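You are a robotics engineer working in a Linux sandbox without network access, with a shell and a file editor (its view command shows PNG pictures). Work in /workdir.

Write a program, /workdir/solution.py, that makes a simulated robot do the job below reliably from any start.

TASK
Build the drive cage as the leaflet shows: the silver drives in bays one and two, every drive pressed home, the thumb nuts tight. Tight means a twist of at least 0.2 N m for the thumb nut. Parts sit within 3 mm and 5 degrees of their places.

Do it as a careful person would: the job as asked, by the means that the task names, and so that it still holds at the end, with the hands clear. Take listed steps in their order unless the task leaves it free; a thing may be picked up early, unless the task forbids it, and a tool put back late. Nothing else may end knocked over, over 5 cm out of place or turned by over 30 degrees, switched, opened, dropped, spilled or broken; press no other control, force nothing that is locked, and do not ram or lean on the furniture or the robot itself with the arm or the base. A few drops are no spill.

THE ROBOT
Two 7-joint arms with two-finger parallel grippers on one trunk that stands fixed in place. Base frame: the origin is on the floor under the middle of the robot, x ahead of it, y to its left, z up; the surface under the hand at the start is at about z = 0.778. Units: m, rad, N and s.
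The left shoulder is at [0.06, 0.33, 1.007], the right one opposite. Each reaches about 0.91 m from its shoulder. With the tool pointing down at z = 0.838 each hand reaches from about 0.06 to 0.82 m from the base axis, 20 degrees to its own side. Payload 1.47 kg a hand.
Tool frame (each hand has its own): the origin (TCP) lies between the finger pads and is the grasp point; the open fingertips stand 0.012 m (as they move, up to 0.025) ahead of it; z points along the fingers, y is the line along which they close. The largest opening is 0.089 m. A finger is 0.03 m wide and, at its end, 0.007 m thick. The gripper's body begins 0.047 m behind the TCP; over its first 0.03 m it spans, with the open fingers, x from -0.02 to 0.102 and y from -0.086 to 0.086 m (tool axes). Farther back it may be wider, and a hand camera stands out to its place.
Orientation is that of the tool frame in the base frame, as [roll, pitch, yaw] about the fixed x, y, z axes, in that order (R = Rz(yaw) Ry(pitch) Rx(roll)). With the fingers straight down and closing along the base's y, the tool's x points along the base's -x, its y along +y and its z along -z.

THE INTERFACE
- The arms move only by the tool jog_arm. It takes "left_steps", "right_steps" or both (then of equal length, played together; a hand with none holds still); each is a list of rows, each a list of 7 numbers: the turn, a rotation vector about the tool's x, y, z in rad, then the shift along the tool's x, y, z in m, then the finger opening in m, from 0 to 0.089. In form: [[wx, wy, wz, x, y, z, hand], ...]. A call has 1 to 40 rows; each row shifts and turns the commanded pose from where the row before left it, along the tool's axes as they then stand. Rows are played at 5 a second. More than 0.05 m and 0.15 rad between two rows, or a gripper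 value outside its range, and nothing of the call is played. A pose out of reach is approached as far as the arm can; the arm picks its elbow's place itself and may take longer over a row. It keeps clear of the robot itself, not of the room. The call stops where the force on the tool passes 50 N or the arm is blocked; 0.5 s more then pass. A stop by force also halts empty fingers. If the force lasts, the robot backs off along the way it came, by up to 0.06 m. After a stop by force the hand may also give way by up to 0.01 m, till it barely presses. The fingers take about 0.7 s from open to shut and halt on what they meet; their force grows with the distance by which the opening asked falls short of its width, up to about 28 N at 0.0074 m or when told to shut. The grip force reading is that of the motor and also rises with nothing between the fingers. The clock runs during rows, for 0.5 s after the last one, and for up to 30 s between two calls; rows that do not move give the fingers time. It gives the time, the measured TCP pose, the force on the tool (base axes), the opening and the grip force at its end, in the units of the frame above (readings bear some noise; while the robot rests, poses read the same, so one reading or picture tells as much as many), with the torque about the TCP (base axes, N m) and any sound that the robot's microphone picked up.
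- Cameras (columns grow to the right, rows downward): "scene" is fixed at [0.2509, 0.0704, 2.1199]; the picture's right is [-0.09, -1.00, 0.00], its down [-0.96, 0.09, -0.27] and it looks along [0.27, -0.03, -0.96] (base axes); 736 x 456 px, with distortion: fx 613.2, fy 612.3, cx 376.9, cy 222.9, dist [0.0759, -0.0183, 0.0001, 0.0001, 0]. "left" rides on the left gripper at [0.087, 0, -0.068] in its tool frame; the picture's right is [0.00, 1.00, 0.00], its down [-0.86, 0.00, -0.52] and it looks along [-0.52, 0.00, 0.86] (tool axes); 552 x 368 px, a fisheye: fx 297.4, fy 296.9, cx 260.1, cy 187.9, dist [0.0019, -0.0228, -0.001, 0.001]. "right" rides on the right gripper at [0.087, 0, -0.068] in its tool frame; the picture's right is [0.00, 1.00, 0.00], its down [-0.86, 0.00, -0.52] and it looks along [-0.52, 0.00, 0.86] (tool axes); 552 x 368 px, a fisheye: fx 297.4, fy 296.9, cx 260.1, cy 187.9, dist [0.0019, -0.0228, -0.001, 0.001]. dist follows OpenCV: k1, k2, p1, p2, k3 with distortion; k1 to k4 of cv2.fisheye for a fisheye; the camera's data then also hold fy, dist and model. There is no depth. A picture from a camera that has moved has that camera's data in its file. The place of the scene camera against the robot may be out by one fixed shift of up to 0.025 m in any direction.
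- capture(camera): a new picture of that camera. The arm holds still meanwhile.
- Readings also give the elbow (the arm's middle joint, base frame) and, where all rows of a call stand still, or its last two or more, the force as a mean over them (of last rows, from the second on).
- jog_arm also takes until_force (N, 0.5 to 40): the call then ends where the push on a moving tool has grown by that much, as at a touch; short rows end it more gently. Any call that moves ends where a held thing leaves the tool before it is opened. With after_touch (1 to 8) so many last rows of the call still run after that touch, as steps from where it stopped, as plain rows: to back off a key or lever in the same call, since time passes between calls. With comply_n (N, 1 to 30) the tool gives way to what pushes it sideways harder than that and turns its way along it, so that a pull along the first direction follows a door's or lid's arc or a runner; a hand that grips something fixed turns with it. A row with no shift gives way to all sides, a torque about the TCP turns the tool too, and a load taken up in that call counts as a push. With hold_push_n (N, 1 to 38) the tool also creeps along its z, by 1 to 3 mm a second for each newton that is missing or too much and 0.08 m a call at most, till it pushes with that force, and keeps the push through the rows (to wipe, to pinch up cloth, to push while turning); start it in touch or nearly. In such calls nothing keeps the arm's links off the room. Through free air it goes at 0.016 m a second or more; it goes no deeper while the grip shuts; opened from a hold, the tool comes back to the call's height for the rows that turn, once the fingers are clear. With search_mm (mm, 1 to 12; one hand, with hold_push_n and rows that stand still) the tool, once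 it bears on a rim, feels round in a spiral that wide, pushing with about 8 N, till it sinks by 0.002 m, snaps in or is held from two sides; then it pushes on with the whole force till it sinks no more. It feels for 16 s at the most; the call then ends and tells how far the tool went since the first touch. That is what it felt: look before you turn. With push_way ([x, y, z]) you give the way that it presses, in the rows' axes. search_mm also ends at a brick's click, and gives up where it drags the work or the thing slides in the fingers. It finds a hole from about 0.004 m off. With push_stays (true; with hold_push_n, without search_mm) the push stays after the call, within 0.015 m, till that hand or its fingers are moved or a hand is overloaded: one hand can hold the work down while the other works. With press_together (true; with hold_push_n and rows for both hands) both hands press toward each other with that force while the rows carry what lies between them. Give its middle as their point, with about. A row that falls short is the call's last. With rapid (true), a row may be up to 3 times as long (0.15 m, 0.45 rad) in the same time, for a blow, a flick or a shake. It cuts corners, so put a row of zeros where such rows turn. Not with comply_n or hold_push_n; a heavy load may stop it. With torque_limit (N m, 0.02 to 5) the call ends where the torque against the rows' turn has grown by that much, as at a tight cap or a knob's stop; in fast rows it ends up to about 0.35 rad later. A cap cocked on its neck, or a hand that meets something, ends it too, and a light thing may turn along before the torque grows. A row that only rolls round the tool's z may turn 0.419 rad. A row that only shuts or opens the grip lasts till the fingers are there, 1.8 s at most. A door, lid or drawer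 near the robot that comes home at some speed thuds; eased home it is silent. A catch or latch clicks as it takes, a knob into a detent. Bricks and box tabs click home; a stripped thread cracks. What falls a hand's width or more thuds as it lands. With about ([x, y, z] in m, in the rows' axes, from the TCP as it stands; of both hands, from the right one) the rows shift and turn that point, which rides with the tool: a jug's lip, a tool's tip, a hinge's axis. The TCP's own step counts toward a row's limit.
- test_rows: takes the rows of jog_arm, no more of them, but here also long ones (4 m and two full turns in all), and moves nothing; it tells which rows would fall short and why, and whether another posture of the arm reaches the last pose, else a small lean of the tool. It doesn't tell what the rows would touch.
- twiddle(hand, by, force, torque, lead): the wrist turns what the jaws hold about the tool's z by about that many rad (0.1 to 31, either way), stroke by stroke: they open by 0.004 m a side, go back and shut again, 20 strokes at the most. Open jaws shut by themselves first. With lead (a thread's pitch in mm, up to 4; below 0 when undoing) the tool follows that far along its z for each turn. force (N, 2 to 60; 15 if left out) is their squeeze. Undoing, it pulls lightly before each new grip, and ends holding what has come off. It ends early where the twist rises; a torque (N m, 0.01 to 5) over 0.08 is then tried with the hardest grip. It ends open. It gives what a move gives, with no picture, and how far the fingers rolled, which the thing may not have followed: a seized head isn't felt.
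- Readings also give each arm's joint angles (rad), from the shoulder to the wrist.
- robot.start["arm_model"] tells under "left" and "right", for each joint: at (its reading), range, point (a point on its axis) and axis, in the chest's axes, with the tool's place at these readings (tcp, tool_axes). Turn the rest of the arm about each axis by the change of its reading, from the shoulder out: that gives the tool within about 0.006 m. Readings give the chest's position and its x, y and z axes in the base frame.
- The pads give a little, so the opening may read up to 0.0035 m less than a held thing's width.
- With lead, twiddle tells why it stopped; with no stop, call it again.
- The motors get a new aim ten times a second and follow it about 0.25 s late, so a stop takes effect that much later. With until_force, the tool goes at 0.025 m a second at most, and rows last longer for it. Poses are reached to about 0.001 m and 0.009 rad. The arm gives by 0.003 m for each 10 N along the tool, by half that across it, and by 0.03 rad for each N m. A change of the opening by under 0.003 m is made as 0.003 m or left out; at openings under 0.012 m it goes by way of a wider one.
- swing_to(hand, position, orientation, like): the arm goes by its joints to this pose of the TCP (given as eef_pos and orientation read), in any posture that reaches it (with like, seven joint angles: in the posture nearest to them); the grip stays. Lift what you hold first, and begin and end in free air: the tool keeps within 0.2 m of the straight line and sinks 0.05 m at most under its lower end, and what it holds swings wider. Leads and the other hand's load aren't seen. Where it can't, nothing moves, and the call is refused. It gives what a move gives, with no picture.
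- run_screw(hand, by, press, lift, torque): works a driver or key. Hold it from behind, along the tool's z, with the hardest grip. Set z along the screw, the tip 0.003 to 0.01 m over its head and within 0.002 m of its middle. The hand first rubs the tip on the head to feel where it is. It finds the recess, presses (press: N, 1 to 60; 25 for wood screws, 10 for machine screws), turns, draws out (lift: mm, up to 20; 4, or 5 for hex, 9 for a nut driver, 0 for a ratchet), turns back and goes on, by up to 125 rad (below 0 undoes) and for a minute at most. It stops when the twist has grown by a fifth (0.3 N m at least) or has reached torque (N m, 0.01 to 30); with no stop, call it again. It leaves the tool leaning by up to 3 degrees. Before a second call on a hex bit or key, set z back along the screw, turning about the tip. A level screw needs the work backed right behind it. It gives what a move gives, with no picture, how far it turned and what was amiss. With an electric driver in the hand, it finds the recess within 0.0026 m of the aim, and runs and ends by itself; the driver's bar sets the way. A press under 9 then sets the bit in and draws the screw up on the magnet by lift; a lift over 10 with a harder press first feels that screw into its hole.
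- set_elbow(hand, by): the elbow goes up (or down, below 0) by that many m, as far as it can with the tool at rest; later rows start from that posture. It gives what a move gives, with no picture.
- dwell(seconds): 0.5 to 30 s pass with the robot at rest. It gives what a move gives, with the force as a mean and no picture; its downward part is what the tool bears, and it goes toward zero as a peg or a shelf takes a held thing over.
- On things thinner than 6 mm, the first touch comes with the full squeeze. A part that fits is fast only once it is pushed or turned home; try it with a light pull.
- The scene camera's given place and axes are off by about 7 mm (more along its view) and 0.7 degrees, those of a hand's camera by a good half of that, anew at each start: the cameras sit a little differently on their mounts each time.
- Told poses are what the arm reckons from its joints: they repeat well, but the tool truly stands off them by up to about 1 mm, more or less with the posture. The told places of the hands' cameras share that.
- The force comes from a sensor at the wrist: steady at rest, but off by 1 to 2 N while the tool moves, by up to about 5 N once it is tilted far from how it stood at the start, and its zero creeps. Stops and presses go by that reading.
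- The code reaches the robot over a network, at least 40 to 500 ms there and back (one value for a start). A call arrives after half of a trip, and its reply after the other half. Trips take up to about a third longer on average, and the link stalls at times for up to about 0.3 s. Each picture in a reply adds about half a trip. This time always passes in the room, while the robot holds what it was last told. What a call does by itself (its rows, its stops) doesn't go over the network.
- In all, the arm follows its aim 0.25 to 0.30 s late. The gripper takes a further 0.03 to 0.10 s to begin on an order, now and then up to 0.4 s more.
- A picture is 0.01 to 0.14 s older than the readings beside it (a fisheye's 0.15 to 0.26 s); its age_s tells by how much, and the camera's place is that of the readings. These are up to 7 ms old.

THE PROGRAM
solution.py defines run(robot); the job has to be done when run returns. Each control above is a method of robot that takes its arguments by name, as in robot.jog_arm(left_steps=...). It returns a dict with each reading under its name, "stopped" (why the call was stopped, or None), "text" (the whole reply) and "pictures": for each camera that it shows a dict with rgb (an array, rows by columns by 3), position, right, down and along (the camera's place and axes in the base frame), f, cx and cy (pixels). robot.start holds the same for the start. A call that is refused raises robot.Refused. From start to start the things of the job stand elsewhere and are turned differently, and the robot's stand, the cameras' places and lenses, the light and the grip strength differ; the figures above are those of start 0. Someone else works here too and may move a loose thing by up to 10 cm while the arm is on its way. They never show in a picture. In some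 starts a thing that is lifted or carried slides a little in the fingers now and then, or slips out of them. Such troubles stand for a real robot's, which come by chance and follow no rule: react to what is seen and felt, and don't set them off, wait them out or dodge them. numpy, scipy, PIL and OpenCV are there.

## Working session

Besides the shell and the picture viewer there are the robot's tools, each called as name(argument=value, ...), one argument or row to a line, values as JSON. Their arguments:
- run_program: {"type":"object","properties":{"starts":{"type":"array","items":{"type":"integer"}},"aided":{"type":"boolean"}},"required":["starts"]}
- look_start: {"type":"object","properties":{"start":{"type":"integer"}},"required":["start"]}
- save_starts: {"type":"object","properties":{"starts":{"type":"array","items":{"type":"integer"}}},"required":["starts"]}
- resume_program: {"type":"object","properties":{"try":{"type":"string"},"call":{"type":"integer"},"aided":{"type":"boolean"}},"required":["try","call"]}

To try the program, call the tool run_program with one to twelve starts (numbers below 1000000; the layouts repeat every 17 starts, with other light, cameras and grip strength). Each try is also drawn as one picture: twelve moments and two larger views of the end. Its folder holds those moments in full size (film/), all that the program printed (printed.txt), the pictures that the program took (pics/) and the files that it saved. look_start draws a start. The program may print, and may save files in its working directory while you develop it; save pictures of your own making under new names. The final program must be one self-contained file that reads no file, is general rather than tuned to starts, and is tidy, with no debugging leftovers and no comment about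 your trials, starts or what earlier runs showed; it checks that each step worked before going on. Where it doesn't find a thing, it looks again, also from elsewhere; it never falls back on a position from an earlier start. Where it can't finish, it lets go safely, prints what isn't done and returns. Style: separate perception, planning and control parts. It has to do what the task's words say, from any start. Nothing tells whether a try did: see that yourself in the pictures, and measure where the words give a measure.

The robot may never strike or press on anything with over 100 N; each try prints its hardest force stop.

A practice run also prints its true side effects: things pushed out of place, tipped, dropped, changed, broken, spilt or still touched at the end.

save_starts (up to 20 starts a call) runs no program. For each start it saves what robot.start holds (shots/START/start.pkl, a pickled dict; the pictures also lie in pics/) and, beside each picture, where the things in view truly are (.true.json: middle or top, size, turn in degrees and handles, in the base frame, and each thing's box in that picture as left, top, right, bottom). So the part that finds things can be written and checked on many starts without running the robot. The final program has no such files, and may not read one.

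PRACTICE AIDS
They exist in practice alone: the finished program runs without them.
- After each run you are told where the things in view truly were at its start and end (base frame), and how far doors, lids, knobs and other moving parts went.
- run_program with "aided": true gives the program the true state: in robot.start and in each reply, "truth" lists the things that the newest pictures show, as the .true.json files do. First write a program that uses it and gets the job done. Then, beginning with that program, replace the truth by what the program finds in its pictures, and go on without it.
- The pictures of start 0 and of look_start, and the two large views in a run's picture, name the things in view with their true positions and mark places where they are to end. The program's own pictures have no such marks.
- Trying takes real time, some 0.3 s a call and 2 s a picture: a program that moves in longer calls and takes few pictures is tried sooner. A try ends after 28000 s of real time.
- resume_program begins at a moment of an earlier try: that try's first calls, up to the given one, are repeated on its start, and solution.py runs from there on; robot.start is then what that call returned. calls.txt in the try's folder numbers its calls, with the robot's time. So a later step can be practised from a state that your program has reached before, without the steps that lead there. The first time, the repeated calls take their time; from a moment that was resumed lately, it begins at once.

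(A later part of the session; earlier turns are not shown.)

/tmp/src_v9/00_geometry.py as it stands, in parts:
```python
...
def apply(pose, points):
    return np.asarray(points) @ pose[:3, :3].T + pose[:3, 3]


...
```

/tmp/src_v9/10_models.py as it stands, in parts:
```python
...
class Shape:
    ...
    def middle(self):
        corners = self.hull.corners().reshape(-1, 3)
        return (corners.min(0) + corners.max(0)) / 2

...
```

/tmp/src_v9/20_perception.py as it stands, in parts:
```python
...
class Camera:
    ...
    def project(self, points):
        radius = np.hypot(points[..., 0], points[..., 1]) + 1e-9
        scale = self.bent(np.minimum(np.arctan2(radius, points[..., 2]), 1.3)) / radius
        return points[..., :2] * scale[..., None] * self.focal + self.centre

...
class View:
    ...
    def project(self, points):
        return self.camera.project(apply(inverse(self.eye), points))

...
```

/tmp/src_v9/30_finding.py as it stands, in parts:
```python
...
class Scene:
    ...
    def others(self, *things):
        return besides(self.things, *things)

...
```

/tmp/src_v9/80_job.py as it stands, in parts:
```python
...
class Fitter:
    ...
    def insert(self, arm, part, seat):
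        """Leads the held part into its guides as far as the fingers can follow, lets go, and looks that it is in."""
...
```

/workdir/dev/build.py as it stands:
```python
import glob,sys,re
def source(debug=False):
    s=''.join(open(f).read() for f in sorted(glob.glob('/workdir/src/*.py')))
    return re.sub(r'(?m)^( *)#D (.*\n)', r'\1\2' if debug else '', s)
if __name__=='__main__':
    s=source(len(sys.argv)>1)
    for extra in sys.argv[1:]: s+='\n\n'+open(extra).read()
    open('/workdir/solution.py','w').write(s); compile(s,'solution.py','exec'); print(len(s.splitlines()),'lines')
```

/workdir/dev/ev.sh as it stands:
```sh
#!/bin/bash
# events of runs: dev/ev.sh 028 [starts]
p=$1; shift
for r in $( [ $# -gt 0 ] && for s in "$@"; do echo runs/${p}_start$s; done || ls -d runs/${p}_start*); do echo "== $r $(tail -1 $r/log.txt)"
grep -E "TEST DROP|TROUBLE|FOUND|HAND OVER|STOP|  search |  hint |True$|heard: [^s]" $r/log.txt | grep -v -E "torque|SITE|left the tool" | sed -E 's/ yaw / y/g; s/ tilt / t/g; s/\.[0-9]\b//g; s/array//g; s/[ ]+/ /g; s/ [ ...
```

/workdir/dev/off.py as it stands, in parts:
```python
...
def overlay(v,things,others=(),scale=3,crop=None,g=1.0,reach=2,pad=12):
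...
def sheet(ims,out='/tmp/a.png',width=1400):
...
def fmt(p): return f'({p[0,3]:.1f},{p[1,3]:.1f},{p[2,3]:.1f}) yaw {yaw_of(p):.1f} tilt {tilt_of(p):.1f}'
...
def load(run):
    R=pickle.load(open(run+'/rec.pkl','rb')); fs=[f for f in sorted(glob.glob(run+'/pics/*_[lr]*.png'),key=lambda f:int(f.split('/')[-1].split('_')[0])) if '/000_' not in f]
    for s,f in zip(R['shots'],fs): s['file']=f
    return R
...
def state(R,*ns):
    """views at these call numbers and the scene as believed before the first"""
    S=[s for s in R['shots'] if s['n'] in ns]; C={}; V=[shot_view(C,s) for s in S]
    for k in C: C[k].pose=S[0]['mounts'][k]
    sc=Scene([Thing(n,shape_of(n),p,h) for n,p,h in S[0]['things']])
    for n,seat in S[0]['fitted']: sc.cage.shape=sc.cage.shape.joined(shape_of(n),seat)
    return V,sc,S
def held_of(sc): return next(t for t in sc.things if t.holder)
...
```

run_program(
  starts=[400,401,402,403,404,405,406,407,408,411],
)

```text
start 400: the program ran to its end; ended at 2485 s after 710 calls; force stops 0; side effects: none; picture: runs/045_start400/film.png
truly, at the start (base frame, m): cage floor middle [0.523, 0.045, 0.843], turned 170.0 degrees; backplane middle [0.662, 0.045, 0.793], turned -88.0 degrees; grooved wall middle [0.604, -0.145, 0.837], turned -90.0 degrees; grooved wall middle [0.656, -0.145, 0.837], turned 90.0 degrees; divider middle [0.49, 0.385, 0.822], turned -90.0 degrees; divider middle [0.49, 0.349, 0.822], turned -90.0 degrees; divider middle [0.49, 0.313, 0.822], turned -90.0 degrees; divider middle [0.49, 0.277, 0.822], turned -90.0 degrees; divider middle [0.49, 0.241, 0.822], turned -90.0 degrees; divider middle [0.49, 0.205, 0.822], turned -90.0 degrees; cage cover middle [0.438, -0.196, 0.792], turned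 78.0 degrees; flash drive middle [0.615, 0.249, 0.832], turned -90.0 degrees; flash drive middle [0.615, 0.387, 0.832], turned -90.0 degrees; disk drive middle [0.615, 0.203, 0.832], turned -90.0 degrees; disk drive middle [0.615, 0.295, 0.832], turned -90.0 degrees; disk drive middle [0.615, 0.341, 0.832], turned -90.0 degrees
truly, at the end (base frame, m): cage floor middle [0.465, 0.029, 0.843], turned -98.0 degrees; backplane middle [0.465, 0.029, 0.793], turned -98.0 degrees; grooved wall middle [0.507, 0.023, 0.839], turned 82.0 degrees; grooved wall middle [0.423, 0.034, 0.839], turned -98.0 degrees; divider middle [0.49, 0.313, 0.822], turned -90.0 degrees; divider middle [0.49, 0.277, 0.822], turned -90.0 degrees; divider middle [0.49, 0.241, 0.822], turned -90.0 degrees; divider middle [0.467, 0.141, 0.783], turned -98.0 degrees; cage cover middle [0.438, -0.196, 0.792], turned 78.0 degrees; flash drive middle [0.615, 0.249, 0.832], turned -90.0 degrees; flash drive middle [0.615, 0.387, 0.832], turned -90.0 degrees; disk drive middle [0.615, 0.203, 0.832], turned -90.0 degrees; disk drive middle [0.615, 0.295, 0.832], turned -90.0 degrees; disk drive middle [0.615, 0.341, 0.832], turned -90.0 degrees; thumb nut middle [0.697, -0.298, 0.785], turned -20.0 degrees; thumb nut middle [0.359, 0.126, 0.785], turned 73.0 degrees
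Trying again: the floor was let fall as a test.
Trying again: the backplane slipped out of the left hand.
Trying again: the backplane slipped out of the left hand.
Trying again: the divider was let fall as a test.
Trying again: the divider seems to lie where neither hand can take it.
Trying again: the divider seems to lie where neither hand can take it.
Trying again: the divider seems to lie where neither hand can take it.
Trying again: the divider seems to lie where neither hand can take it.
Trying again: the divider seems to lie where neither hand can take it.
Trying again: the divider seems to lie where neither hand can take it.
Trying again: the divider seems to lie where neither hand can take it.
Trying again: the divider seems to lie where neither hand can take it.
Trying again: the divider seems to lie where neither hand can take it.
Trying again: the divider seems to lie where neither hand can take it.
Trying again: the divider seems to lie where neither hand can take it.
Stopping: no further try is left. Not fitted: divider (6), silver drive (2), black drive (3), cover (1), nut (4).

start 401: the program ran to its end; ended at 2663 s after 1151 calls; force stops 0; side effects: none; picture: runs/045_start401/film.png
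truly, at the start (base frame, m): cage floor middle [0.518, 0.011, 0.843], turned 14.0 degrees; backplane middle [0.705, 0.01, 0.793], turned -90.0 degrees; grooved wall middle [0.654, -0.195, 0.837], turned -90.0 degrees; grooved wall middle [0.706, -0.195, 0.837], turned 90.0 degrees; divider middle [0.54, 0.335, 0.822], turned -90.0 degrees; divider middle [0.54, 0.299, 0.822], turned -90.0 degrees; divider middle [0.54, 0.263, 0.822], turned -90.0 degrees; divider middle [0.54, 0.227, 0.822], turned -90.0 degrees; divider middle [0.54, 0.191, 0.822], turned -90.0 degrees; divider middle [0.54, 0.155, 0.822], turned -90.0 degrees; cage cover middle [0.531, -0.244, 0.792], turned -86.0 degrees; flash drive middle [0.665, 0.199, 0.832], turned -90.0 degrees; flash drive middle [0.665, 0.337, 0.832], turned -90.0 degrees; disk drive middle [0.665, 0.153, 0.832], turned -90.0 degrees; disk drive middle [0.665, 0.245, 0.832], turned -90.0 degrees; disk drive middle [0.665, 0.291, 0.832], turned -90.0 degrees
truly, at the end (base frame, m): cage floor middle [0.362, 0.031, 0.843], turned -89.0 degrees; backplane middle [0.362, 0.03, 0.793], turned -89.0 degrees; grooved wall middle [0.404, 0.032, 0.839], turned 91.0 degrees; grooved wall middle [0.319, 0.03, 0.839], turned -89.0 degrees; divider middle [0.363, -0.019, 0.838], turned -89.0 degrees; divider middle [0.36, 0.081, 0.838], turned -89.0 degrees; cage cover middle [0.361, 0.031, 0.908], turned -89.0 degrees; flash drive middle [0.361, 0.07, 0.843], turned -89.0 degrees; flash drive middle [0.362, 0.05, 0.843], turned -89.0 degrees; disk drive middle [0.362, 0.03, 0.843], turned -89.0 degrees; disk drive middle [0.362, 0.01, 0.843], turned -90.0 degrees; disk drive middle [0.363, -0.01, 0.843], turned -89.0 degrees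; thumb nut middle [0.405, -0.035, 0.904], turned -162.0 degrees; thumb nut middle [0.403, 0.097, 0.904], turned 118.0 degrees; thumb nut middle [0.319, 0.096, 0.904], turned -25.0 degrees; thumb nut middle [0.321, -0.036, 0.904], turned 142.0 degrees
Trying again: the wall was let fall as a test.
Trying again: the silver drive was let fall as a test.
Trying again: the black drive was let fall as a test.
Trying again: the nut was let fall as a test.
Trying again: the nut lies otherwise than was thought.
Trying again: the nut slipped out of the right hand.
The cage is built, with its drives pressed home and its nuts tight.

start 402: the program ran to its end; ended at 2088 s after 920 calls; force stops 0; side effects: none; picture: runs/045_start402/film.png
truly, at the start (base frame, m): cage floor middle [0.394, -0.065, 0.843], turned 177.0 degrees; backplane middle [0.656, -0.028, 0.793], turned -74.0 degrees; grooved wall middle [0.604, -0.245, 0.837], turned -90.0 degrees; grooved wall middle [0.656, -0.245, 0.837], turned 90.0 degrees; divider middle [0.49, 0.285, 0.822], turned -90.0 degrees; divider middle [0.49, 0.249, 0.822], turned -90.0 degrees; divider middle [0.49, 0.213, 0.822], turned -90.0 degrees; divider middle [0.49, 0.177, 0.822], turned -90.0 degrees; divider middle [0.49, 0.141, 0.822], turned -90.0 degrees; divider middle [0.49, 0.105, 0.822], turned -90.0 degrees; cage cover middle [0.447, -0.269, 0.792], turned 10.0 degrees; flash drive middle [0.615, 0.149, 0.832], turned -90.0 degrees; flash drive middle [0.615, 0.287, 0.832], turned -90.0 degrees; disk drive middle [0.615, 0.103, 0.832], turned -90.0 degrees; disk drive middle [0.615, 0.195, 0.832], turned -90.0 degrees; disk drive middle [0.615, 0.241, 0.832], turned -90.0 degrees
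truly, at the end (base frame, m): cage floor middle [0.331, 0.0, 0.843], turned -89.0 degrees; backplane middle [0.331, 0.0, 0.793], turned -89.0 degrees; grooved wall middle [0.373, 0.002, 0.839], turned 91.0 degrees; grooved wall middle [0.288, 0.001, 0.839], turned -89.0 degrees; divider middle [0.331, -0.049, 0.838], turned -89.0 degrees; divider middle [0.33, 0.051, 0.838], turned -89.0 degrees; cage cover middle [0.331, 0.001, 0.908], turned 91.0 degrees; flash drive middle [0.331, 0.04, 0.843], turned -89.0 degrees; flash drive middle [0.331, 0.02, 0.843], turned -89.0 degrees; disk drive middle [0.331, 0.0, 0.843], turned -89.0 degrees; disk drive middle [0.331, -0.02, 0.843], turned -89.0 degrees; disk drive middle [0.331, -0.04, 0.843], turned -89.0 degrees; thumb nut middle [0.288, 0.066, 0.904], turned -126.0 degrees; thumb nut middle [0.289, -0.066, 0.904], turned -39.0 degrees; thumb nut middle [0.373, -0.065, 0.904], turned 9.0 degrees; thumb nut middle [0.372, 0.067, 0.904], turned -81.0 degrees
Trying again: the backplane was let fall as a test.
Trying again: the backplane is not where it was.
The cage is built, with its drives pressed home and its nuts tight.

start 403: the program ran to its end; ended at 3138 s after 1244 calls; force stops 0; side effects: none; picture: runs/045_start403/film.png
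truly, at the start (base frame, m): cage floor middle [0.481, -0.031, 0.843], turned 91.0 degrees; backplane middle [0.705, -0.04, 0.793], turned -90.0 degrees; grooved wall middle [0.654, -0.245, 0.837], turned -90.0 degrees; grooved wall middle [0.706, -0.245, 0.837], turned 90.0 degrees; divider middle [0.54, 0.285, 0.822], turned -90.0 degrees; divider middle [0.54, 0.249, 0.822], turned -90.0 degrees; divider middle [0.54, 0.213, 0.822], turned -90.0 degrees; divider middle [0.54, 0.177, 0.822], turned -90.0 degrees; divider middle [0.54, 0.141, 0.822], turned -90.0 degrees; divider middle [0.54, 0.105, 0.822], turned -90.0 degrees; cage cover middle [0.472, -0.282, 0.792], turned 137.0 degrees; flash drive middle [0.665, 0.149, 0.832], turned -90.0 degrees; flash drive middle [0.665, 0.287, 0.832], turned -90.0 degrees; disk drive middle [0.665, 0.103, 0.832], turned -90.0 degrees; disk drive middle [0.665, 0.195, 0.832], turned -90.0 degrees; disk drive middle [0.665, 0.241, 0.832], turned -90.0 degrees
truly, at the end (base frame, m): cage floor middle [0.435, -0.062, 0.843], turned -94.0 degrees; backplane middle [0.436, -0.063, 0.793], turned -94.0 degrees; grooved wall middle [0.478, -0.066, 0.839], turned 86.0 degrees; grooved wall middle [0.393, -0.06, 0.839], turned -94.0 degrees; divider middle [0.432, -0.113, 0.838], turned -94.0 degrees; divider middle [0.438, -0.013, 0.838], turned -94.0 degrees; cage cover middle [0.435, -0.062, 0.908], turned -94.0 degrees; flash drive middle [0.438, -0.023, 0.843], turned -94.0 degrees; flash drive middle [0.437, -0.043, 0.843], turned -94.0 degrees; disk drive middle [0.436, -0.063, 0.843], turned -94.0 degrees; disk drive middle [0.434, -0.083, 0.843], turned -93.0 degrees; disk drive middle [0.433, -0.102, 0.843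], turned -94.0 degrees; thumb nut middle [0.473, -0.131, 0.904], turned 81.0 degrees; thumb nut middle [0.389, -0.126, 0.904], turned -167.0 degrees; thumb nut middle [0.481, 0.001, 0.904], turned 138.0 degrees; thumb nut middle [0.397, 0.006, 0.904], turned 124.0 degrees
Trying again: the floor was let fall as a test.
Trying again: the wall is not made out in the hand.
Trying again: the wall is not made out in the hand.
Trying again: the wall had to be put down.
Trying again: the black drive was let fall as a test.
Trying again: the cover was let fall as a test.
Trying again: the nut was let fall as a test.
Trying again: the nut was let fall as a test.
Trying again: the nut was let fall as a test.
The cage is built, with its drives pressed home and its nuts tight.

start 404: the program ran to its end; ended at 3689 s after 1339 calls; force stops 0; side effects: none; picture: runs/045_start404/film.png
truly, at the start (base frame, m): cage floor middle [0.375, -0.051, 0.843], turned -60.0 degrees; backplane middle [0.657, 0.013, 0.793], turned -100.0 degrees; grooved wall middle [0.604, -0.195, 0.837], turned -90.0 degrees; grooved wall middle [0.656, -0.195, 0.837], turned 90.0 degrees; divider middle [0.49, 0.335, 0.822], turned -90.0 degrees; divider middle [0.49, 0.299, 0.822], turned -90.0 degrees; divider middle [0.49, 0.263, 0.822], turned -90.0 degrees; divider middle [0.49, 0.227, 0.822], turned -90.0 degrees; divider middle [0.49, 0.191, 0.822], turned -90.0 degrees; divider middle [0.49, 0.155, 0.822], turned -90.0 degrees; cage cover middle [0.538, -0.474, 0.792], turned -73.0 degrees; flash drive middle [0.615, 0.199, 0.832], turned -90.0 degrees; flash drive middle [0.615, 0.337, 0.832], turned -90.0 degrees; disk drive middle [0.615, 0.153, 0.832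], turned -90.0 degrees; disk drive middle [0.615, 0.245, 0.832], turned -90.0 degrees; disk drive middle [0.615, 0.291, 0.832], turned -90.0 degrees
truly, at the end (base frame, m): cage floor middle [0.422, -0.016, 0.843], turned -91.0 degrees; backplane middle [0.422, -0.016, 0.793], turned -91.0 degrees; grooved wall middle [0.465, -0.017, 0.839], turned 89.0 degrees; grooved wall middle [0.379, -0.016, 0.839], turned -91.0 degrees; divider middle [0.421, -0.066, 0.838], turned -91.0 degrees; divider middle [0.423, 0.034, 0.838], turned -91.0 degrees; cage cover middle [0.423, -0.016, 0.908], turned 89.0 degrees; flash drive middle [0.423, 0.024, 0.843], turned -91.0 degrees; flash drive middle [0.423, 0.004, 0.843], turned -91.0 degrees; disk drive middle [0.422, -0.016, 0.843], turned -91.0 degrees; disk drive middle [0.422, -0.036, 0.843], turned -91.0 degrees; disk drive middle [0.422, -0.056, 0.843], turned -91.0 degrees; thumb nut middle [0.381, 0.051, 0.904], turned 174.0 degrees; thumb nut middle [0.465, 0.05, 0.904], turned 179.0 degrees; thumb nut middle [0.379, -0.081, 0.904], turned -45.0 degrees; thumb nut middle [0.463, -0.082, 0.904], turned -77.0 degrees
Trying again: the wall was let fall as a test.
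Trying again: the divider slipped out of the left hand.
Trying again: the divider is not where it was.
Trying again: the silver drive was let fall as a test.
Trying again: the silver drive slipped out of the right hand.
Trying again: the cover was let fall as a test.
Trying again: the nut is not where it was.
Trying again: the nut was let fall as a test.
Trying again: the nut was let fall as a test.
Trying again: the nut slipped out of the right hand.
The cage is built, with its drives pressed home and its nuts tight.

start 405: the program ran to its end; ended at 1938 s after 885 calls; force stops 0; side effects: none; picture: runs/045_start405/film.png
truly, at the start (base frame, m): cage floor middle [0.543, 0.028, 0.843], turned 108.0 degrees; backplane middle [0.7, 0.0, 0.793], turned -100.0 degrees; grooved wall middle [0.654, -0.195, 0.837], turned -90.0 degrees; grooved wall middle [0.706, -0.195, 0.837], turned 90.0 degrees; divider middle [0.54, 0.335, 0.822], turned -90.0 degrees; divider middle [0.54, 0.299, 0.822], turned -90.0 degrees; divider middle [0.54, 0.263, 0.822], turned -90.0 degrees; divider middle [0.54, 0.227, 0.822], turned -90.0 degrees; divider middle [0.54, 0.191, 0.822], turned -90.0 degrees; divider middle [0.54, 0.155, 0.822], turned -90.0 degrees; cage cover middle [0.419, -0.189, 0.792], turned 126.0 degrees; flash drive middle [0.665, 0.199, 0.832], turned -90.0 degrees; flash drive middle [0.665, 0.337, 0.832], turned -90.0 degrees; disk drive middle [0.665, 0.153, 0.832], turned -90.0 degrees; disk drive middle [0.665, 0.245, 0.832], turned -90.0 degrees; disk drive middle [0.665, 0.291, 0.832], turned -90.0 degrees
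truly, at the end (base frame, m): cage floor middle [0.362, 0.031, 0.843], turned -90.0 degrees; backplane middle [0.362, 0.03, 0.793], turned -90.0 degrees; grooved wall middle [0.404, 0.031, 0.839], turned 90.0 degrees; grooved wall middle [0.319, 0.031, 0.839], turned -90.0 degrees; divider middle [0.362, -0.019, 0.838], turned -90.0 degrees; divider middle [0.363, 0.081, 0.838], turned -90.0 degrees; cage cover middle [0.362, 0.031, 0.908], turned 90.0 degrees; flash drive middle [0.362, 0.07, 0.843], turned -90.0 degrees; flash drive middle [0.362, 0.05, 0.843], turned -91.0 degrees; disk drive middle [0.362, 0.03, 0.843], turned -90.0 degrees; disk drive middle [0.362, 0.01, 0.843], turned -90.0 degrees; disk drive middle [0.362, -0.01, 0.843], turned -90.0 degrees; thumb nut middle [0.404, 0.096, 0.904], turned -128.0 degrees; thumb nut middle [0.32, 0.097, 0.904], turned -52.0 degrees; thumb nut middle [0.403, -0.036, 0.904], turned 149.0 degrees; thumb nut middle [0.319, -0.035, 0.904], turned -111.0 degrees
Trying again: the cover was let fall as a test.
Trying again: the nut was let fall as a test.
The cage is built, with its drives pressed home and its nuts tight.

start 406: the program ran to its end; ended at 2272 s after 958 calls; force stops 0; side effects: none; picture: runs/045_start406/film.png
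truly, at the start (base frame, m): cage floor middle [0.537, 0.009, 0.843], turned 44.0 degrees; backplane middle [0.699, 0.002, 0.793], turned -93.0 degrees; grooved wall middle [0.654, -0.195, 0.837], turned -90.0 degrees; grooved wall middle [0.706, -0.195, 0.837], turned 90.0 degrees; divider middle [0.54, 0.335, 0.822], turned -90.0 degrees; divider middle [0.54, 0.299, 0.822], turned -90.0 degrees; divider middle [0.54, 0.263, 0.822], turned -90.0 degrees; divider middle [0.54, 0.227, 0.822], turned -90.0 degrees; divider middle [0.54, 0.191, 0.822], turned -90.0 degrees; divider middle [0.54, 0.155, 0.822], turned -90.0 degrees; cage cover middle [0.554, -0.186, 0.792], turned -88.0 degrees; flash drive middle [0.665, 0.199, 0.832], turned -90.0 degrees; flash drive middle [0.665, 0.337, 0.832], turned -90.0 degrees; disk drive middle [0.665, 0.153, 0.832], turned -90.0 degrees; disk drive middle [0.665, 0.245, 0.832], turned -90.0 degrees; disk drive middle [0.665, 0.291, 0.832], turned -90.0 degrees
truly, at the end (base frame, m): cage floor middle [0.363, 0.025, 0.843], turned -88.0 degrees; backplane middle [0.363, 0.025, 0.793], turned -89.0 degrees; grooved wall middle [0.406, 0.027, 0.839], turned 92.0 degrees; grooved wall middle [0.32, 0.025, 0.839], turned -88.0 degrees; divider middle [0.365, -0.024, 0.838], turned -89.0 degrees; divider middle [0.361, 0.076, 0.838], turned -89.0 degrees; cage cover middle [0.363, 0.026, 0.908], turned -88.0 degrees; flash drive middle [0.362, 0.065, 0.843], turned -88.0 degrees; flash drive middle [0.363, 0.045, 0.843], turned -89.0 degrees; disk drive middle [0.363, 0.025, 0.843], turned -89.0 degrees; disk drive middle [0.364, 0.005, 0.843], turned -89.0 degrees; disk drive middle [0.364, -0.015, 0.843], turned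 -89.0 degrees; thumb nut middle [0.319, 0.09, 0.904], turned 44.0 degrees; thumb nut middle [0.323, -0.042, 0.904], turned 7.0 degrees; thumb nut middle [0.407, -0.04, 0.904], turned -71.0 degrees; thumb nut middle [0.403, 0.092, 0.904], turned -96.0 degrees
Trying again: the divider was let fall as a test.
Trying again: the black drive was let fall as a test.
Trying again: the black drive was let fall as a test.
Trying again: the nut is not tight.
Trying again: the nut is not tight.
The cage is built, with its drives pressed home and its nuts tight.

start 407: the program ran to its end; ended at 2137 s after 929 calls; force stops 0; side effects: none; picture: runs/045_start407/film.png
truly, at the start (base frame, m): cage floor middle [0.507, 0.015, 0.843], turned -46.0 degrees; backplane middle [0.754, 0.006, 0.793], turned -82.0 degrees; grooved wall middle [0.704, -0.195, 0.837], turned -90.0 degrees; grooved wall middle [0.756, -0.195, 0.837], turned 90.0 degrees; divider middle [0.59, 0.335, 0.822], turned -90.0 degrees; divider middle [0.59, 0.299, 0.822], turned -90.0 degrees; divider middle [0.59, 0.263, 0.822], turned -90.0 degrees; divider middle [0.59, 0.227, 0.822], turned -90.0 degrees; divider middle [0.59, 0.191, 0.822], turned -90.0 degrees; divider middle [0.59, 0.155, 0.822], turned -90.0 degrees; cage cover middle [0.573, -0.213, 0.792], turned -97.0 degrees; flash drive middle [0.715, 0.199, 0.832], turned -90.0 degrees; flash drive middle [0.715, 0.337, 0.832], turned -90.0 degrees; disk drive middle [0.715, 0.153, 0.832], turned -90.0 degrees; disk drive middle [0.715, 0.245, 0.832], turned -90.0 degrees; disk drive middle [0.715, 0.291, 0.832], turned -90.0 degrees
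truly, at the end (base frame, m): cage floor middle [0.468, -0.001, 0.843], turned -89.0 degrees; backplane middle [0.468, -0.001, 0.793], turned -89.0 degrees; grooved wall middle [0.511, 0.0, 0.839], turned 91.0 degrees; grooved wall middle [0.425, -0.001, 0.839], turned -89.0 degrees; divider middle [0.469, -0.05, 0.838], turned -89.0 degrees; divider middle [0.468, 0.049, 0.838], turned -89.0 degrees; cage cover middle [0.468, -0.001, 0.908], turned -90.0 degrees; flash drive middle [0.468, 0.039, 0.843], turned -89.0 degrees; flash drive middle [0.468, 0.019, 0.843], turned -89.0 degrees; disk drive middle [0.468, -0.001, 0.843], turned -89.0 degrees; disk drive middle [0.469, -0.021, 0.843], turned -89.0 degrees; disk drive middle [0.469, -0.041, 0.843], turned -89.0 degrees; thumb nut middle [0.511, -0.067, 0.904], turned -6.0 degrees; thumb nut middle [0.425, 0.064, 0.904], turned 91.0 degrees; thumb nut middle [0.509, 0.065, 0.904], turned 113.0 degrees; thumb nut middle [0.427, -0.068, 0.904], turned -147.0 degrees
Trying again: the floor was let fall as a test.
Trying again: the black drive was let fall as a test.
Trying again: the nut was let fall as a test.
The cage is built, with its drives pressed home and its nuts tight.

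start 408: the program ran to its end; ended at 3624 s after 1282 calls; force stops 0; side effects: none; picture: runs/045_start408/film.png
truly, at the start (base frame, m): cage floor middle [0.62, 0.027, 0.843], turned 172.0 degrees; backplane middle [0.755, 0.01, 0.793], turned -90.0 degrees; grooved wall middle [0.704, -0.195, 0.837], turned -90.0 degrees; grooved wall middle [0.756, -0.195, 0.837], turned 90.0 degrees; divider middle [0.59, 0.335, 0.822], turned -90.0 degrees; divider middle [0.59, 0.299, 0.822], turned -90.0 degrees; divider middle [0.59, 0.263, 0.822], turned -90.0 degrees; divider middle [0.59, 0.227, 0.822], turned -90.0 degrees; divider middle [0.59, 0.191, 0.822], turned -90.0 degrees; divider middle [0.59, 0.155, 0.822], turned -90.0 degrees; cage cover middle [0.597, -0.173, 0.792], turned -89.0 degrees; flash drive middle [0.715, 0.199, 0.832], turned -90.0 degrees; flash drive middle [0.715, 0.337, 0.832], turned -90.0 degrees; disk drive middle [0.715, 0.153, 0.832], turned -90.0 degrees; disk drive middle [0.715, 0.245, 0.832], turned -90.0 degrees; disk drive middle [0.715, 0.291, 0.832], turned -90.0 degrees
truly, at the end (base frame, m): cage floor middle [0.423, 0.088, 0.843], turned -90.0 degrees; backplane middle [0.423, 0.088, 0.793], turned -90.0 degrees; grooved wall middle [0.465, 0.088, 0.839], turned 90.0 degrees; grooved wall middle [0.38, 0.089, 0.839], turned -91.0 degrees; divider middle [0.421, 0.038, 0.838], turned -90.0 degrees; divider middle [0.423, 0.139, 0.838], turned -91.0 degrees; cage cover middle [0.422, 0.088, 0.908], turned -91.0 degrees; flash drive middle [0.423, 0.128, 0.843], turned -90.0 degrees; flash drive middle [0.423, 0.108, 0.843], turned -90.0 degrees; disk drive middle [0.423, 0.088,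 0.843], turned -91.0 degrees; disk drive middle [0.422, 0.068, 0.843], turned -90.0 degrees; disk drive middle [0.422, 0.048, 0.843], turned -91.0 degrees; thumb nut middle [0.465, 0.154, 0.904], turned -85.0 degrees; thumb nut middle [0.381, 0.154, 0.904], turned -38.0 degrees; thumb nut middle [0.38, 0.022, 0.904], turned 142.0 degrees; thumb nut middle [0.464, 0.022, 0.904], turned -73.0 degrees
Trying again: the wall was let fall as a test.
Trying again: the divider was let fall as a test.
Trying again: the silver drive slipped out of the left hand.
Trying again: the black drive was let fall as a test.
Trying again: the nut was let fall as a test.
Trying again: the nut had to be put down.
Trying again: the nut lies otherwise than was thought.
Trying again: the nut lies otherwise than was thought.
Trying again: the nut was let fall as a test.
Trying again: the nut was let fall as a test.
The cage is built, with its drives pressed home and its nuts tight.

start 411: the program ran to its end; ended at 2258 s after 926 calls; force stops 0; side effects: none; picture: runs/045_start411/film.png
truly, at the start (base frame, m): cage floor middle [0.612, -0.056, 0.843], turned 91.0 degrees; backplane middle [0.755, -0.04, 0.793], turned -90.0 degrees; grooved wall middle [0.704, -0.245, 0.837], turned -90.0 degrees; grooved wall middle [0.756, -0.245, 0.837], turned 90.0 degrees; divider middle [0.59, 0.285, 0.822], turned -90.0 degrees; divider middle [0.59, 0.249, 0.822], turned -90.0 degrees; divider middle [0.59, 0.213, 0.822], turned -90.0 degrees; divider middle [0.59, 0.177, 0.822], turned -90.0 degrees; divider middle [0.59, 0.141, 0.822], turned -90.0 degrees; divider middle [0.59, 0.105, 0.822], turned -90.0 degrees; cage cover middle [0.627, -0.441, 0.792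], turned -149.0 degrees; flash drive middle [0.715, 0.149, 0.832], turned -90.0 degrees; flash drive middle [0.715, 0.287, 0.832], turned -90.0 degrees; disk drive middle [0.715, 0.103, 0.832], turned -90.0 degrees; disk drive middle [0.715, 0.195, 0.832], turned -90.0 degrees; disk drive middle [0.715, 0.241, 0.832], turned -90.0 degrees
truly, at the end (base frame, m): cage floor middle [0.421, 0.0, 0.843], turned -89.0 degrees; backplane middle [0.421, 0.0, 0.793], turned -89.0 degrees; grooved wall middle [0.464, 0.001, 0.839], turned 91.0 degrees; grooved wall middle [0.378, 0.001, 0.839], turned -89.0 degrees; divider middle [0.422, -0.049, 0.838], turned -89.0 degrees; divider middle [0.421, 0.051, 0.838], turned -89.0 degrees; cage cover middle [0.422, 0.001, 0.908], turned -89.0 degrees; flash drive middle [0.421, 0.04, 0.843], turned -89.0 degrees; flash drive middle [0.421, 0.02, 0.843], turned -89.0 degrees; disk drive middle [0.421, 0.0, 0.843], turned -89.0 degrees; disk drive middle [0.422, -0.02, 0.843], turned -89.0 degrees; disk drive middle [0.422, -0.04, 0.843], turned -90.0 degrees; thumb nut middle [0.464, -0.065, 0.904], turned 111.0 degrees; thumb nut middle [0.462, 0.067, 0.904], turned 126.0 degrees; thumb nut middle [0.38, -0.066, 0.904], turned 167.0 degrees; thumb nut middle [0.378, 0.066, 0.904], turned -130.0 degrees
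Trying again: the wall was let fall as a test.
Trying again: the wall was let fall as a test.
Trying again: the nut was let fall as a test.
The cage is built, with its drives pressed home and its nuts tight.
```

```bash
cd /workdir; dev/ev.sh 045 400 | grep -v -E 'sank and bears' | head -32;  dev/ev.sh 045 402 403 408| grep -v -E 'sank and bears| search | hint '; grep -n -B14 -A22 -m1 'not tight' runs/045_start406/log.txt | grep -v straighten | cut -c1-150
```

```text
== runs/045_start400 [710 2485s] real 1915 cpu 299
[55] TEST DROP floor 24 29 (467,26,42) y-95 t0
[56] TROUBLE the floor was let fall as a test
[101] hint floor (523,43,21) y169 t23 0.04
[101] search 36 (464,29,0) y-98 t0 0.59
[101] FOUND floor (464,29,0) y-98 t0 0.59 ( ([464, 29, 65. ]),  None)
[113] TROUBLE the backplane slipped out of the left hand
[152] hint backplane (661,43,7) y-90 t3 0.07
[152] search 216 (615,38,5) y-89 t12 0.55
[152] FOUND backplane (615,38,5) y-89 t12 0.55 ( ([613, 38, 10]),  None)
[167] TROUBLE the backplane slipped out of the left hand
[204] hint backplane (644,42,6) y90 t1 0.16
[204] search 216 (601,37,-0) y-81 t0 0.53
[204] FOUND backplane (601,38,-0) y-81 t0 0.53 ( ([601, 38. , 5. ]),  None)
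[308] TEST DROP divider 10 22 (471,178,186) y-97 t0
[309] heard: thud
[309] TROUBLE the divider was let fall as a test
[347] hint divider (471,77,39) y-99 t1 0.05
[347] search 216 (475,178,1) y83 t85 0.62
[347] FOUND divider (475,178,1) y81 t85 0.62 ( ([466, 140. , 4]),  None)
[347] TROUBLE the divider seems to lie where neither hand can take it
[382] hint divider (475,178,1) y83 t85 0.63
[382] FOUND divider (475,179,1) y82 t85 0.63 ( ([466, 140, 4]),  None)
[382] TROUBLE the divider seems to lie where neither hand can take it
[418] hint divider (475,179,1) y81 t85 0.61
[418] FOUND divider (475,179,1) y81 t85 0.61 ( ([466, 140, 4]),  None)
[418] TROUBLE the divider seems to lie where neither hand can take it
[454] hint divider (475,179,1) y82 t85 0.64
[454] FOUND divider (475,179,1) y82 t85 0.64 ( ([466, 140, 4]),  None)
[454] TROUBLE the divider seems to lie where neither hand can take it
[491] hint divider (475,178,1) y82 t85 0.64
[491] FOUND divider (475,178,1) y81 t85 0.64 ( ([466, 140, 4]),  None)
== runs/045_start402 [920 2088s] real 2122 cpu 104
[75] TEST DROP backplane 23 37 (330,-165,87) y-89 t0
[76] TROUBLE the backplane was let fall as a test
[120] FOUND backplane (329,-170,0) y-89 t0 0.59 ( ([ 329, -170, 5. ]),  None)
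[127] TROUBLE the backplane is not where it was
[184] FOUND backplane (245,-148,0) y-89 t0 0.53 ( ([ 245, -148, 5. ]),  None)
== runs/045_start403 [1244 3138s] real 2976 cpu 182
[51] TEST DROP floor 28 39 (401,-47,41) y-119 t0
[52] TROUBLE the floor was let fall as a test
[111] FOUND floor (405,-47,0) y-121 t0 0.69 ( ([405, -47, 65. ]),  None)
[210] TROUBLE the wall is not made out in the hand
[223] TROUBLE the wall had to be put down
[281] FOUND wall (454,154,15) y-4 t12 0.42 ( ([442, 155, 68]),  None)
[590] TEST DROP black drive 12 33 (570,-5,56) y-93 t0
[591] TROUBLE the black drive was let fall as a test
[625] FOUND black drive (582,13,7) y145 t90 0.59 ( ([579, -37. , 7]),  None)
[631] HAND OVER (350,145,100) y-90 t155 (350,199,113) y180 t115
[686] TEST DROP cover 31 35 (437,-70,151) y81 t0
[687] TROUBLE the cover was let fall as a test
[746] FOUND cover (437,-74,129) y79 t0 0.47 ( ([437, -74, 143. ]),  None)
[795] TEST DROP nut 20 41 (566,-5,27) y53 t0
[796] TROUBLE the nut was let fall as a test
[834] FOUND nut (561,-15,-0) y-7 t0 0.69 ( ([561, -15, 7. ]),  None)
[931] TEST DROP nut 29 40 (580,-0,112) y-153 t0
[932] TROUBLE the nut was let fall as a test
[960] FOUND nut (559,39,-0) y1 t0 0.69 ( ([559, 39, 7. ]),  None)
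[1042] TEST DROP nut 31 39 (388,-226,152) y-153 t0
[1043] heard: thud
[1043] TROUBLE the nut was let fall as a test
[1088] FOUND nut (384,-228,0) y-4 t0 0.65 ( ([ 384, -228, 7. ]),  None)
== runs/045_start408 [1282 3624s] real 3409 cpu 294
[152] TEST DROP wall 14 60 (662,-123,48) y104 t3
[153] TROUBLE the wall was let fall as a test
[182] FOUND wall (661,-124,-0) y100 t0 0.40 ( ([ 661, -124, 55. ]),  None)
[245] TEST DROP divider 9 19 (547,147,136) y-90 t0
[246] heard: thud
[246] TROUBLE the divider was let fall as a test
[300] FOUND divider (558,157,34) y-90 t114 0.55 ( ([558, 121, 17]),  None)
[308] HAND OVER (600,-0,99) y-90 t120 (600,-38,112) y-0 t120
[482] TROUBLE the silver drive slipped out of the left hand
[519] FOUND silver drive (715,336,2) y-89 t0 0.58 ( ([715, 336, 52]),  None)
[583] TEST DROP black drive 17 28 (595,67,137) y-90 t0
[584] heard: thud
[584] TROUBLE the black drive was let fall as a test
[627] FOUND black drive (566,94,7) y-6 t86 0.65 ( ([516, 93, 11]),  None)
[636] HAND OVER (600,11,97) y90 t127 (600,-43,123) y180 t127
[746] TEST DROP nut 8 26 (434,-58,151) y-59 t0
[747] heard: thud
[747] TROUBLE the nut was let fall as a test
[782] FOUND nut (363,-101,12) y-54 t90 0.43 ( ([ 357, -105, 12]),  None)
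[809] TROUBLE the nut had to be put down
[850] FOUND nut (555,-94,12) y-144 t90 0.51 ( ([ 559, -100, 12]),  None)
[852] TROUBLE the nut lies otherwise than was thought
[944] TEST DROP nut 6 36 (508,-132,28) y-58 t0
[945] TROUBLE the nut was let fall as a test
[983] FOUND nut (501,-133,-0) y-16 t0 0.71 ( ([ 501, -133, 7. ]),  None)
[1153] TEST DROP nut 14 30 (465,-81,28) y-150 t0
[1154] TROUBLE the nut was let fall as a test
[1200] FOUND nut (467,-89,-0) y-26 t0 0.71 ( ([467, -89, 7. ]),  None)
741-[899 2105s]   felt 123.3
742-[899 2105s]   release nut 123.3 [0.8 1.  1.4]
743-[903 2108s]   confirm floor 0.53 [ 0.2  0.1  0.2 -0.3  0.2 -0.2]
744-[903 2108s]   seat 0.49 [ 0.   0.6  6.1 -0.1 -0.  -0. ]
746-[906 2118s]   move left (300.0,460.0,290.0) yaw 0.0 tilt 180.0 31 rows 6.9s err 0.3 [-0.4 -0.7 -0.1  2.4 -0.1  1.5 -0.4]
747-[907 2123s]   move right (407.7,-39.4,170.0) yaw 120.0 tilt 180.0 22 rows 3.8s err 0.4 [ 0.3 -0.   0.4  2.1  0.   1.  -1.4]
748-[910 2128s]   stroke 24.1 [ 0.2 -2.7  1.7]
749-[914 2136s]   stroke 25.6 [ 0.  -1.4  1. ]
750-[918 2144s]   stroke 25.2 [ 0.1 -1.8  1.5]
751-[919 2147s]      STOP stopped in row 11 (right hand): the torque grew by the amount asked; the commanded pose is now the measured on
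752-[923 2179s]   confirm floor 0.56 [ 0.7  1.1 -0.5  0.4 -0.1  0.2]
753-[923 2179s]   seat 0.72 [ 0.2 -0.8  4.6  0.2  0.1 -0. ]
754-[923 2179s]   nut LOOSE
755:[923 2179s] TROUBLE the nut is not tight
756-[924 2182s]   move right (407.9,-39.7,169.9) yaw 30.0 tilt 180.0 7 rows 2.1s err 0.8 [ 0.3 -0.   0.4  2.1  0.   1.   0.2]
757-[927 2186s]   stroke 25.2 [-0.1 -1.   0.8]
758-[928 2189s]      STOP stopped in row 8 (right hand): the torque grew by the amount asked; the commanded pose is now the measured one
759-[932 2213s]   confirm floor 0.52 [-0.7  0.7  0.1  0.2 -0.1 -0.3]
760-[932 2213s]   seat 0.63 [ 0.4 -0.5  2.3  0.1  0.1 -0. ]
761-[932 2213s]   nut LOOSE
762-[932 2213s] TROUBLE the nut is not tight
763-[933 2216s]   move right (407.5,-38.9,170.3) yaw -90.0 tilt 180.0 9 rows 2.4s err 0.2 [ 0.3 -0.   0.4  2.1  0.   1.   2.3]
764-[936 2222s]   stroke 24.1 [-0.3 -2.5  1.4]
765-[940 2230s]   stroke 25.6 [-1.4 -3.1  1.7]
766-[944 2239s]   stroke 25.2 [-0.4 -2.4  1.1]
767-[945 2242s]      STOP stopped in row 11 (right hand): the torque grew by the amount asked; the commanded pose is now the measured on
768-[946 2254s]      STOP the twist at the wrist rose to the torque asked for
769-[949 2256s]   confirm floor 0.53 [ 0.1  0.2  0.1  0.1 -0.1  0.1]
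770-[949 2256s]   seat 0.64 [ 0.5 -0.7  0.4  0.1  0.3  0. ]
771-[949 2256s]   nut tight
775-[958 2272s]   move right (300.0,-380.0,290.0) yaw 0.0 tilt 180.0 36 rows 5.8s err 0.9 [-0.  -0.8 -0.1  2.4 -0.1  1.5 -0.1]
776-[958 2272s] real 2572 cpu 143
```

```bash
cd /workdir; python3 - <<'E'
import sys; sys.path.insert(0,'dev')
from off import *
R=load('runs/045_start400'); L=R['locates']; print([(l['index'],l['ns'][0],l['ns'][-1]) for l in L][:6])
ns=L[3]['ns'] if len(L)>3 else L[-1]['ns']
V,sc,S=state(R,*ns)
th=sc.things[L[-1]['index']]; print(th.name,fmt(th.pose))
ims=[]
for v,s in list(zip(V,S))[:12]:
    c=v.project(apply(th.pose,th.shape.middle())[None])[0].astype(int); im=cv2.imread(s['file'])
    x,y=np.clip(c-[110,85],0,[552-220,368-170]); ims.append(cv2.resize(im[y:y+170,x:x+220],None,fx=1.4,fy=1.4,interpolation=cv2.INTER_CUBIC))
sheet(ims,width=1260)
E
```

```text
[(16, 60, 101), (19, 124, 152), (19, 176, 204), (1, 317, 347), (1, 354, 382), (1, 388, 418)]
divider (471.8,158.2,186.9) yaw -98.1 tilt 0.2
```

View /tmp/a.png

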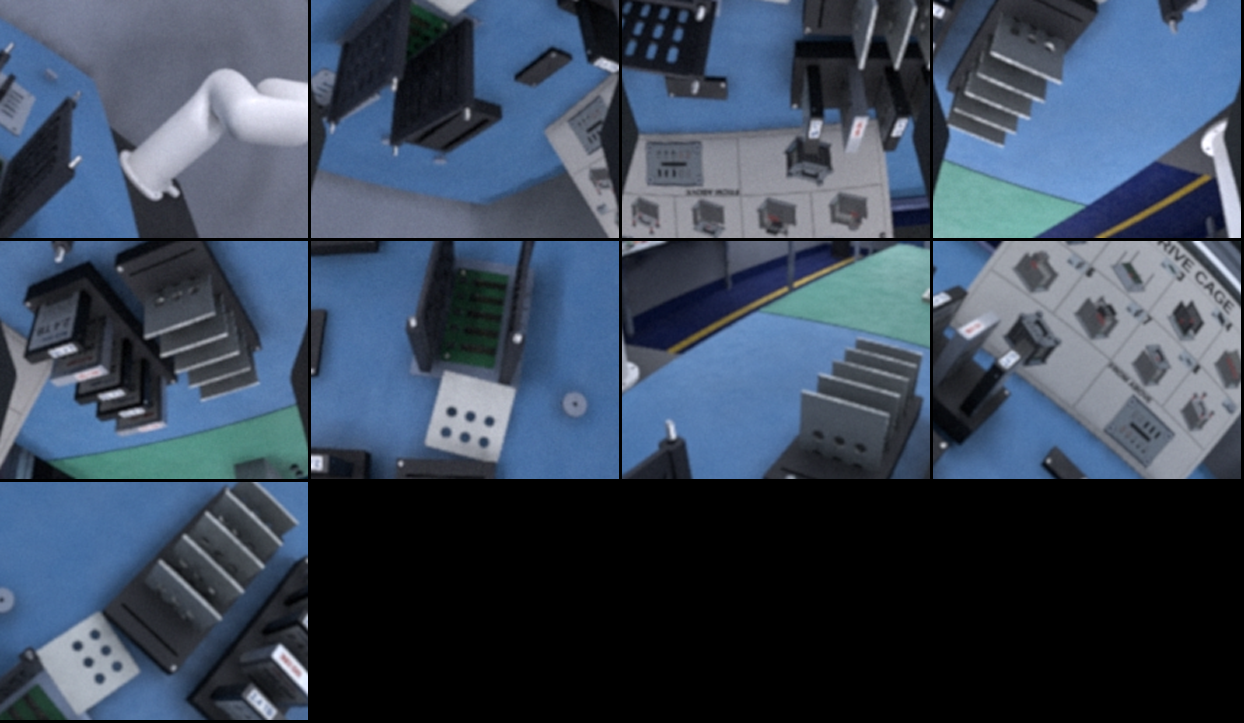

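```bash
cd /workdir; awk -F'[][ ]' '$2>=192 && $2<=226' runs/045_start403/log.txt | grep -v straighten | cut -c1-170; python3 - <<'E'
import sys; sys.path.insert(0,'dev')
from off import *
R=load('runs/045_start403')
V,sc,S=state(R,209,210)
th=held_of(sc); print(fmt(th.pose))
sheet([overlay(v,[th],sc.others(th),scale=1.2,crop='all') for v in V],width=1400)
E
```

```text
[195 532s]   move right (300.0,-380.0,290.0) yaw 0.0 tilt 180.0 19 rows 5.6s err 0.2 [-0.1 -0.8 -0.1  2.4 -0.1  1.5 -0.1]
[197 546s]   move left (530.0,-8.1,235.7) yaw 30.3 tilt 151.1 55 rows 8.2s err 1.1 [ 0.5  0.6 -0.2  1.1  0.5  1.8  0.9]
[198 546s]   confirm floor 0.60 [ 0.6 -1.4 -0.7 -0.1 -0.1 -0.3]
[198 546s] PART wall right (703.0,-245.4,92.0) yaw -90.0 tilt 180.0 7.2 19.2 False
[200 554s]   move right (703.0,-245.4,152.0) yaw -90.0 tilt 180.0 25 rows 3.9s err 0.4 [-0.1  0.7  0.3  1.2 -0.2  1.3  1.8]
[201 554s]   confirm wall 0.76 [-0.3 -0.1 -0.6  0.   0.  -0.2]
[202 558s]   at [ 0.4 -0.   1.2] False
[204 560s]   grip wall 7.2 [-0.1 -0.1 -0.2]
[208 579s]   move right (395.6,-59.5,239.4) yaw 85.6 tilt 179.9 58 rows 18.5s err 0.7 [ 0.4 -0.2  0.2  2.1  0.   1.2 -0.8]
[210 579s]   confirm floor 0.56 [-0.4  0.7  0.9 -0.1 -0.1 -0.1]
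[210 579s] TROUBLE the wall is not made out in the hand
[211 584s]   move right (396.9,-58.6,239.9) yaw 85.6 tilt 179.8 5 rows 3.6s err 0.7 [ 0.4 -0.2  0.2  2.1  0.   1.2 -0.8]
[213 584s]   confirm floor 0.56 [ 0.2 -0.4  0.6 -0.1 -0.   0. ]
[213 584s] TROUBLE the wall is not made out in the hand
[214 588s]   no way right (360.2,162.7,163.0) yaw 175.5 tilt 180.0
[219 601s]   move left (300.0,460.0,290.0) yaw 0.0 tilt 180.0 34 rows 8.4s err 0.3 [-0.3 -0.7 -0.1  2.4 -0.1  1.5 -0.4]
[220 608s]   move right (360.2,162.7,163.0) yaw 175.5 tilt 180.0 29 rows 6.4s err 1.0 [ 0.7  0.4  0.4  1.6 -0.2  1.2 -1.9]
[223 615s] TROUBLE the wall had to be put down
(0.0,-2.7,88.0) yaw -180.0 tilt 180.0
```

View /tmp/a.png

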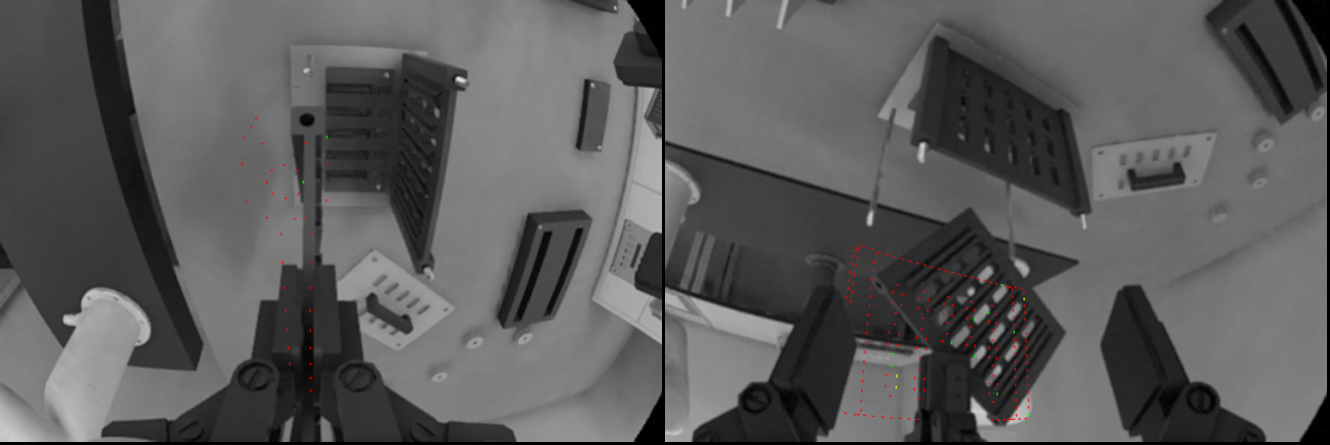

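```bash
cd /workdir; cat dev/h.py; ls dev; sed -n 345,349p runs/045_start400/calls.txt; grep -n "loose_pick\b\|loose_pick(" src/*.py dev/*.py
```

```text
import sys; sys.path.insert(0,'/workdir/dev')
from dry import *
def restore(run,n=None):
    """a dry builder in the state of a shot"""
    R=load(run); s=[x for x in R['shots'] if n is None or x['n']<=n][-1]
    V,sc,S=state(R,s['n']); B=builder(run,sc.things); B.scene=B.room.scene=B.planner.scene=B.handler.scene=B.fitter.scene=sc
    for a in B.arms:
        a.pose=a.target=s['tools'][a.side]; a.joints=s['joints'][a.side]; a.width=a.opening=min(s['widths'][a.side],89); a.held=next((t for t in sc.things if t.holder==a.side),None)
    B.done=len(s['fitted']); B.shot=s
    return B
ba.py
build.py
cam.py
drop.py
dry.py
dry2.py
ed.py
ev.sh
ev2.sh
exlib.py
exp_ik.py
exp_nut.py
fit2.pkl
h.py
ikfit.py
last_experiment.py
loc.py
mont.py
mount2.pkl
off.py
ortho.py
rec.py
scenes.pkl
scenes.py
sl.py
sur.py
345 1038.9 s jog_arm
346 1047.5 s jog_arm
347 1047.7 s capture
348 1069.5 s jog_arm
349 1070.5 s jog_arm
src/50_choices.py:278:    def loose_pick(self, part, seat):
src/80_job.py:201:            pick = self.planner.loose_pick(part, seat)
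```

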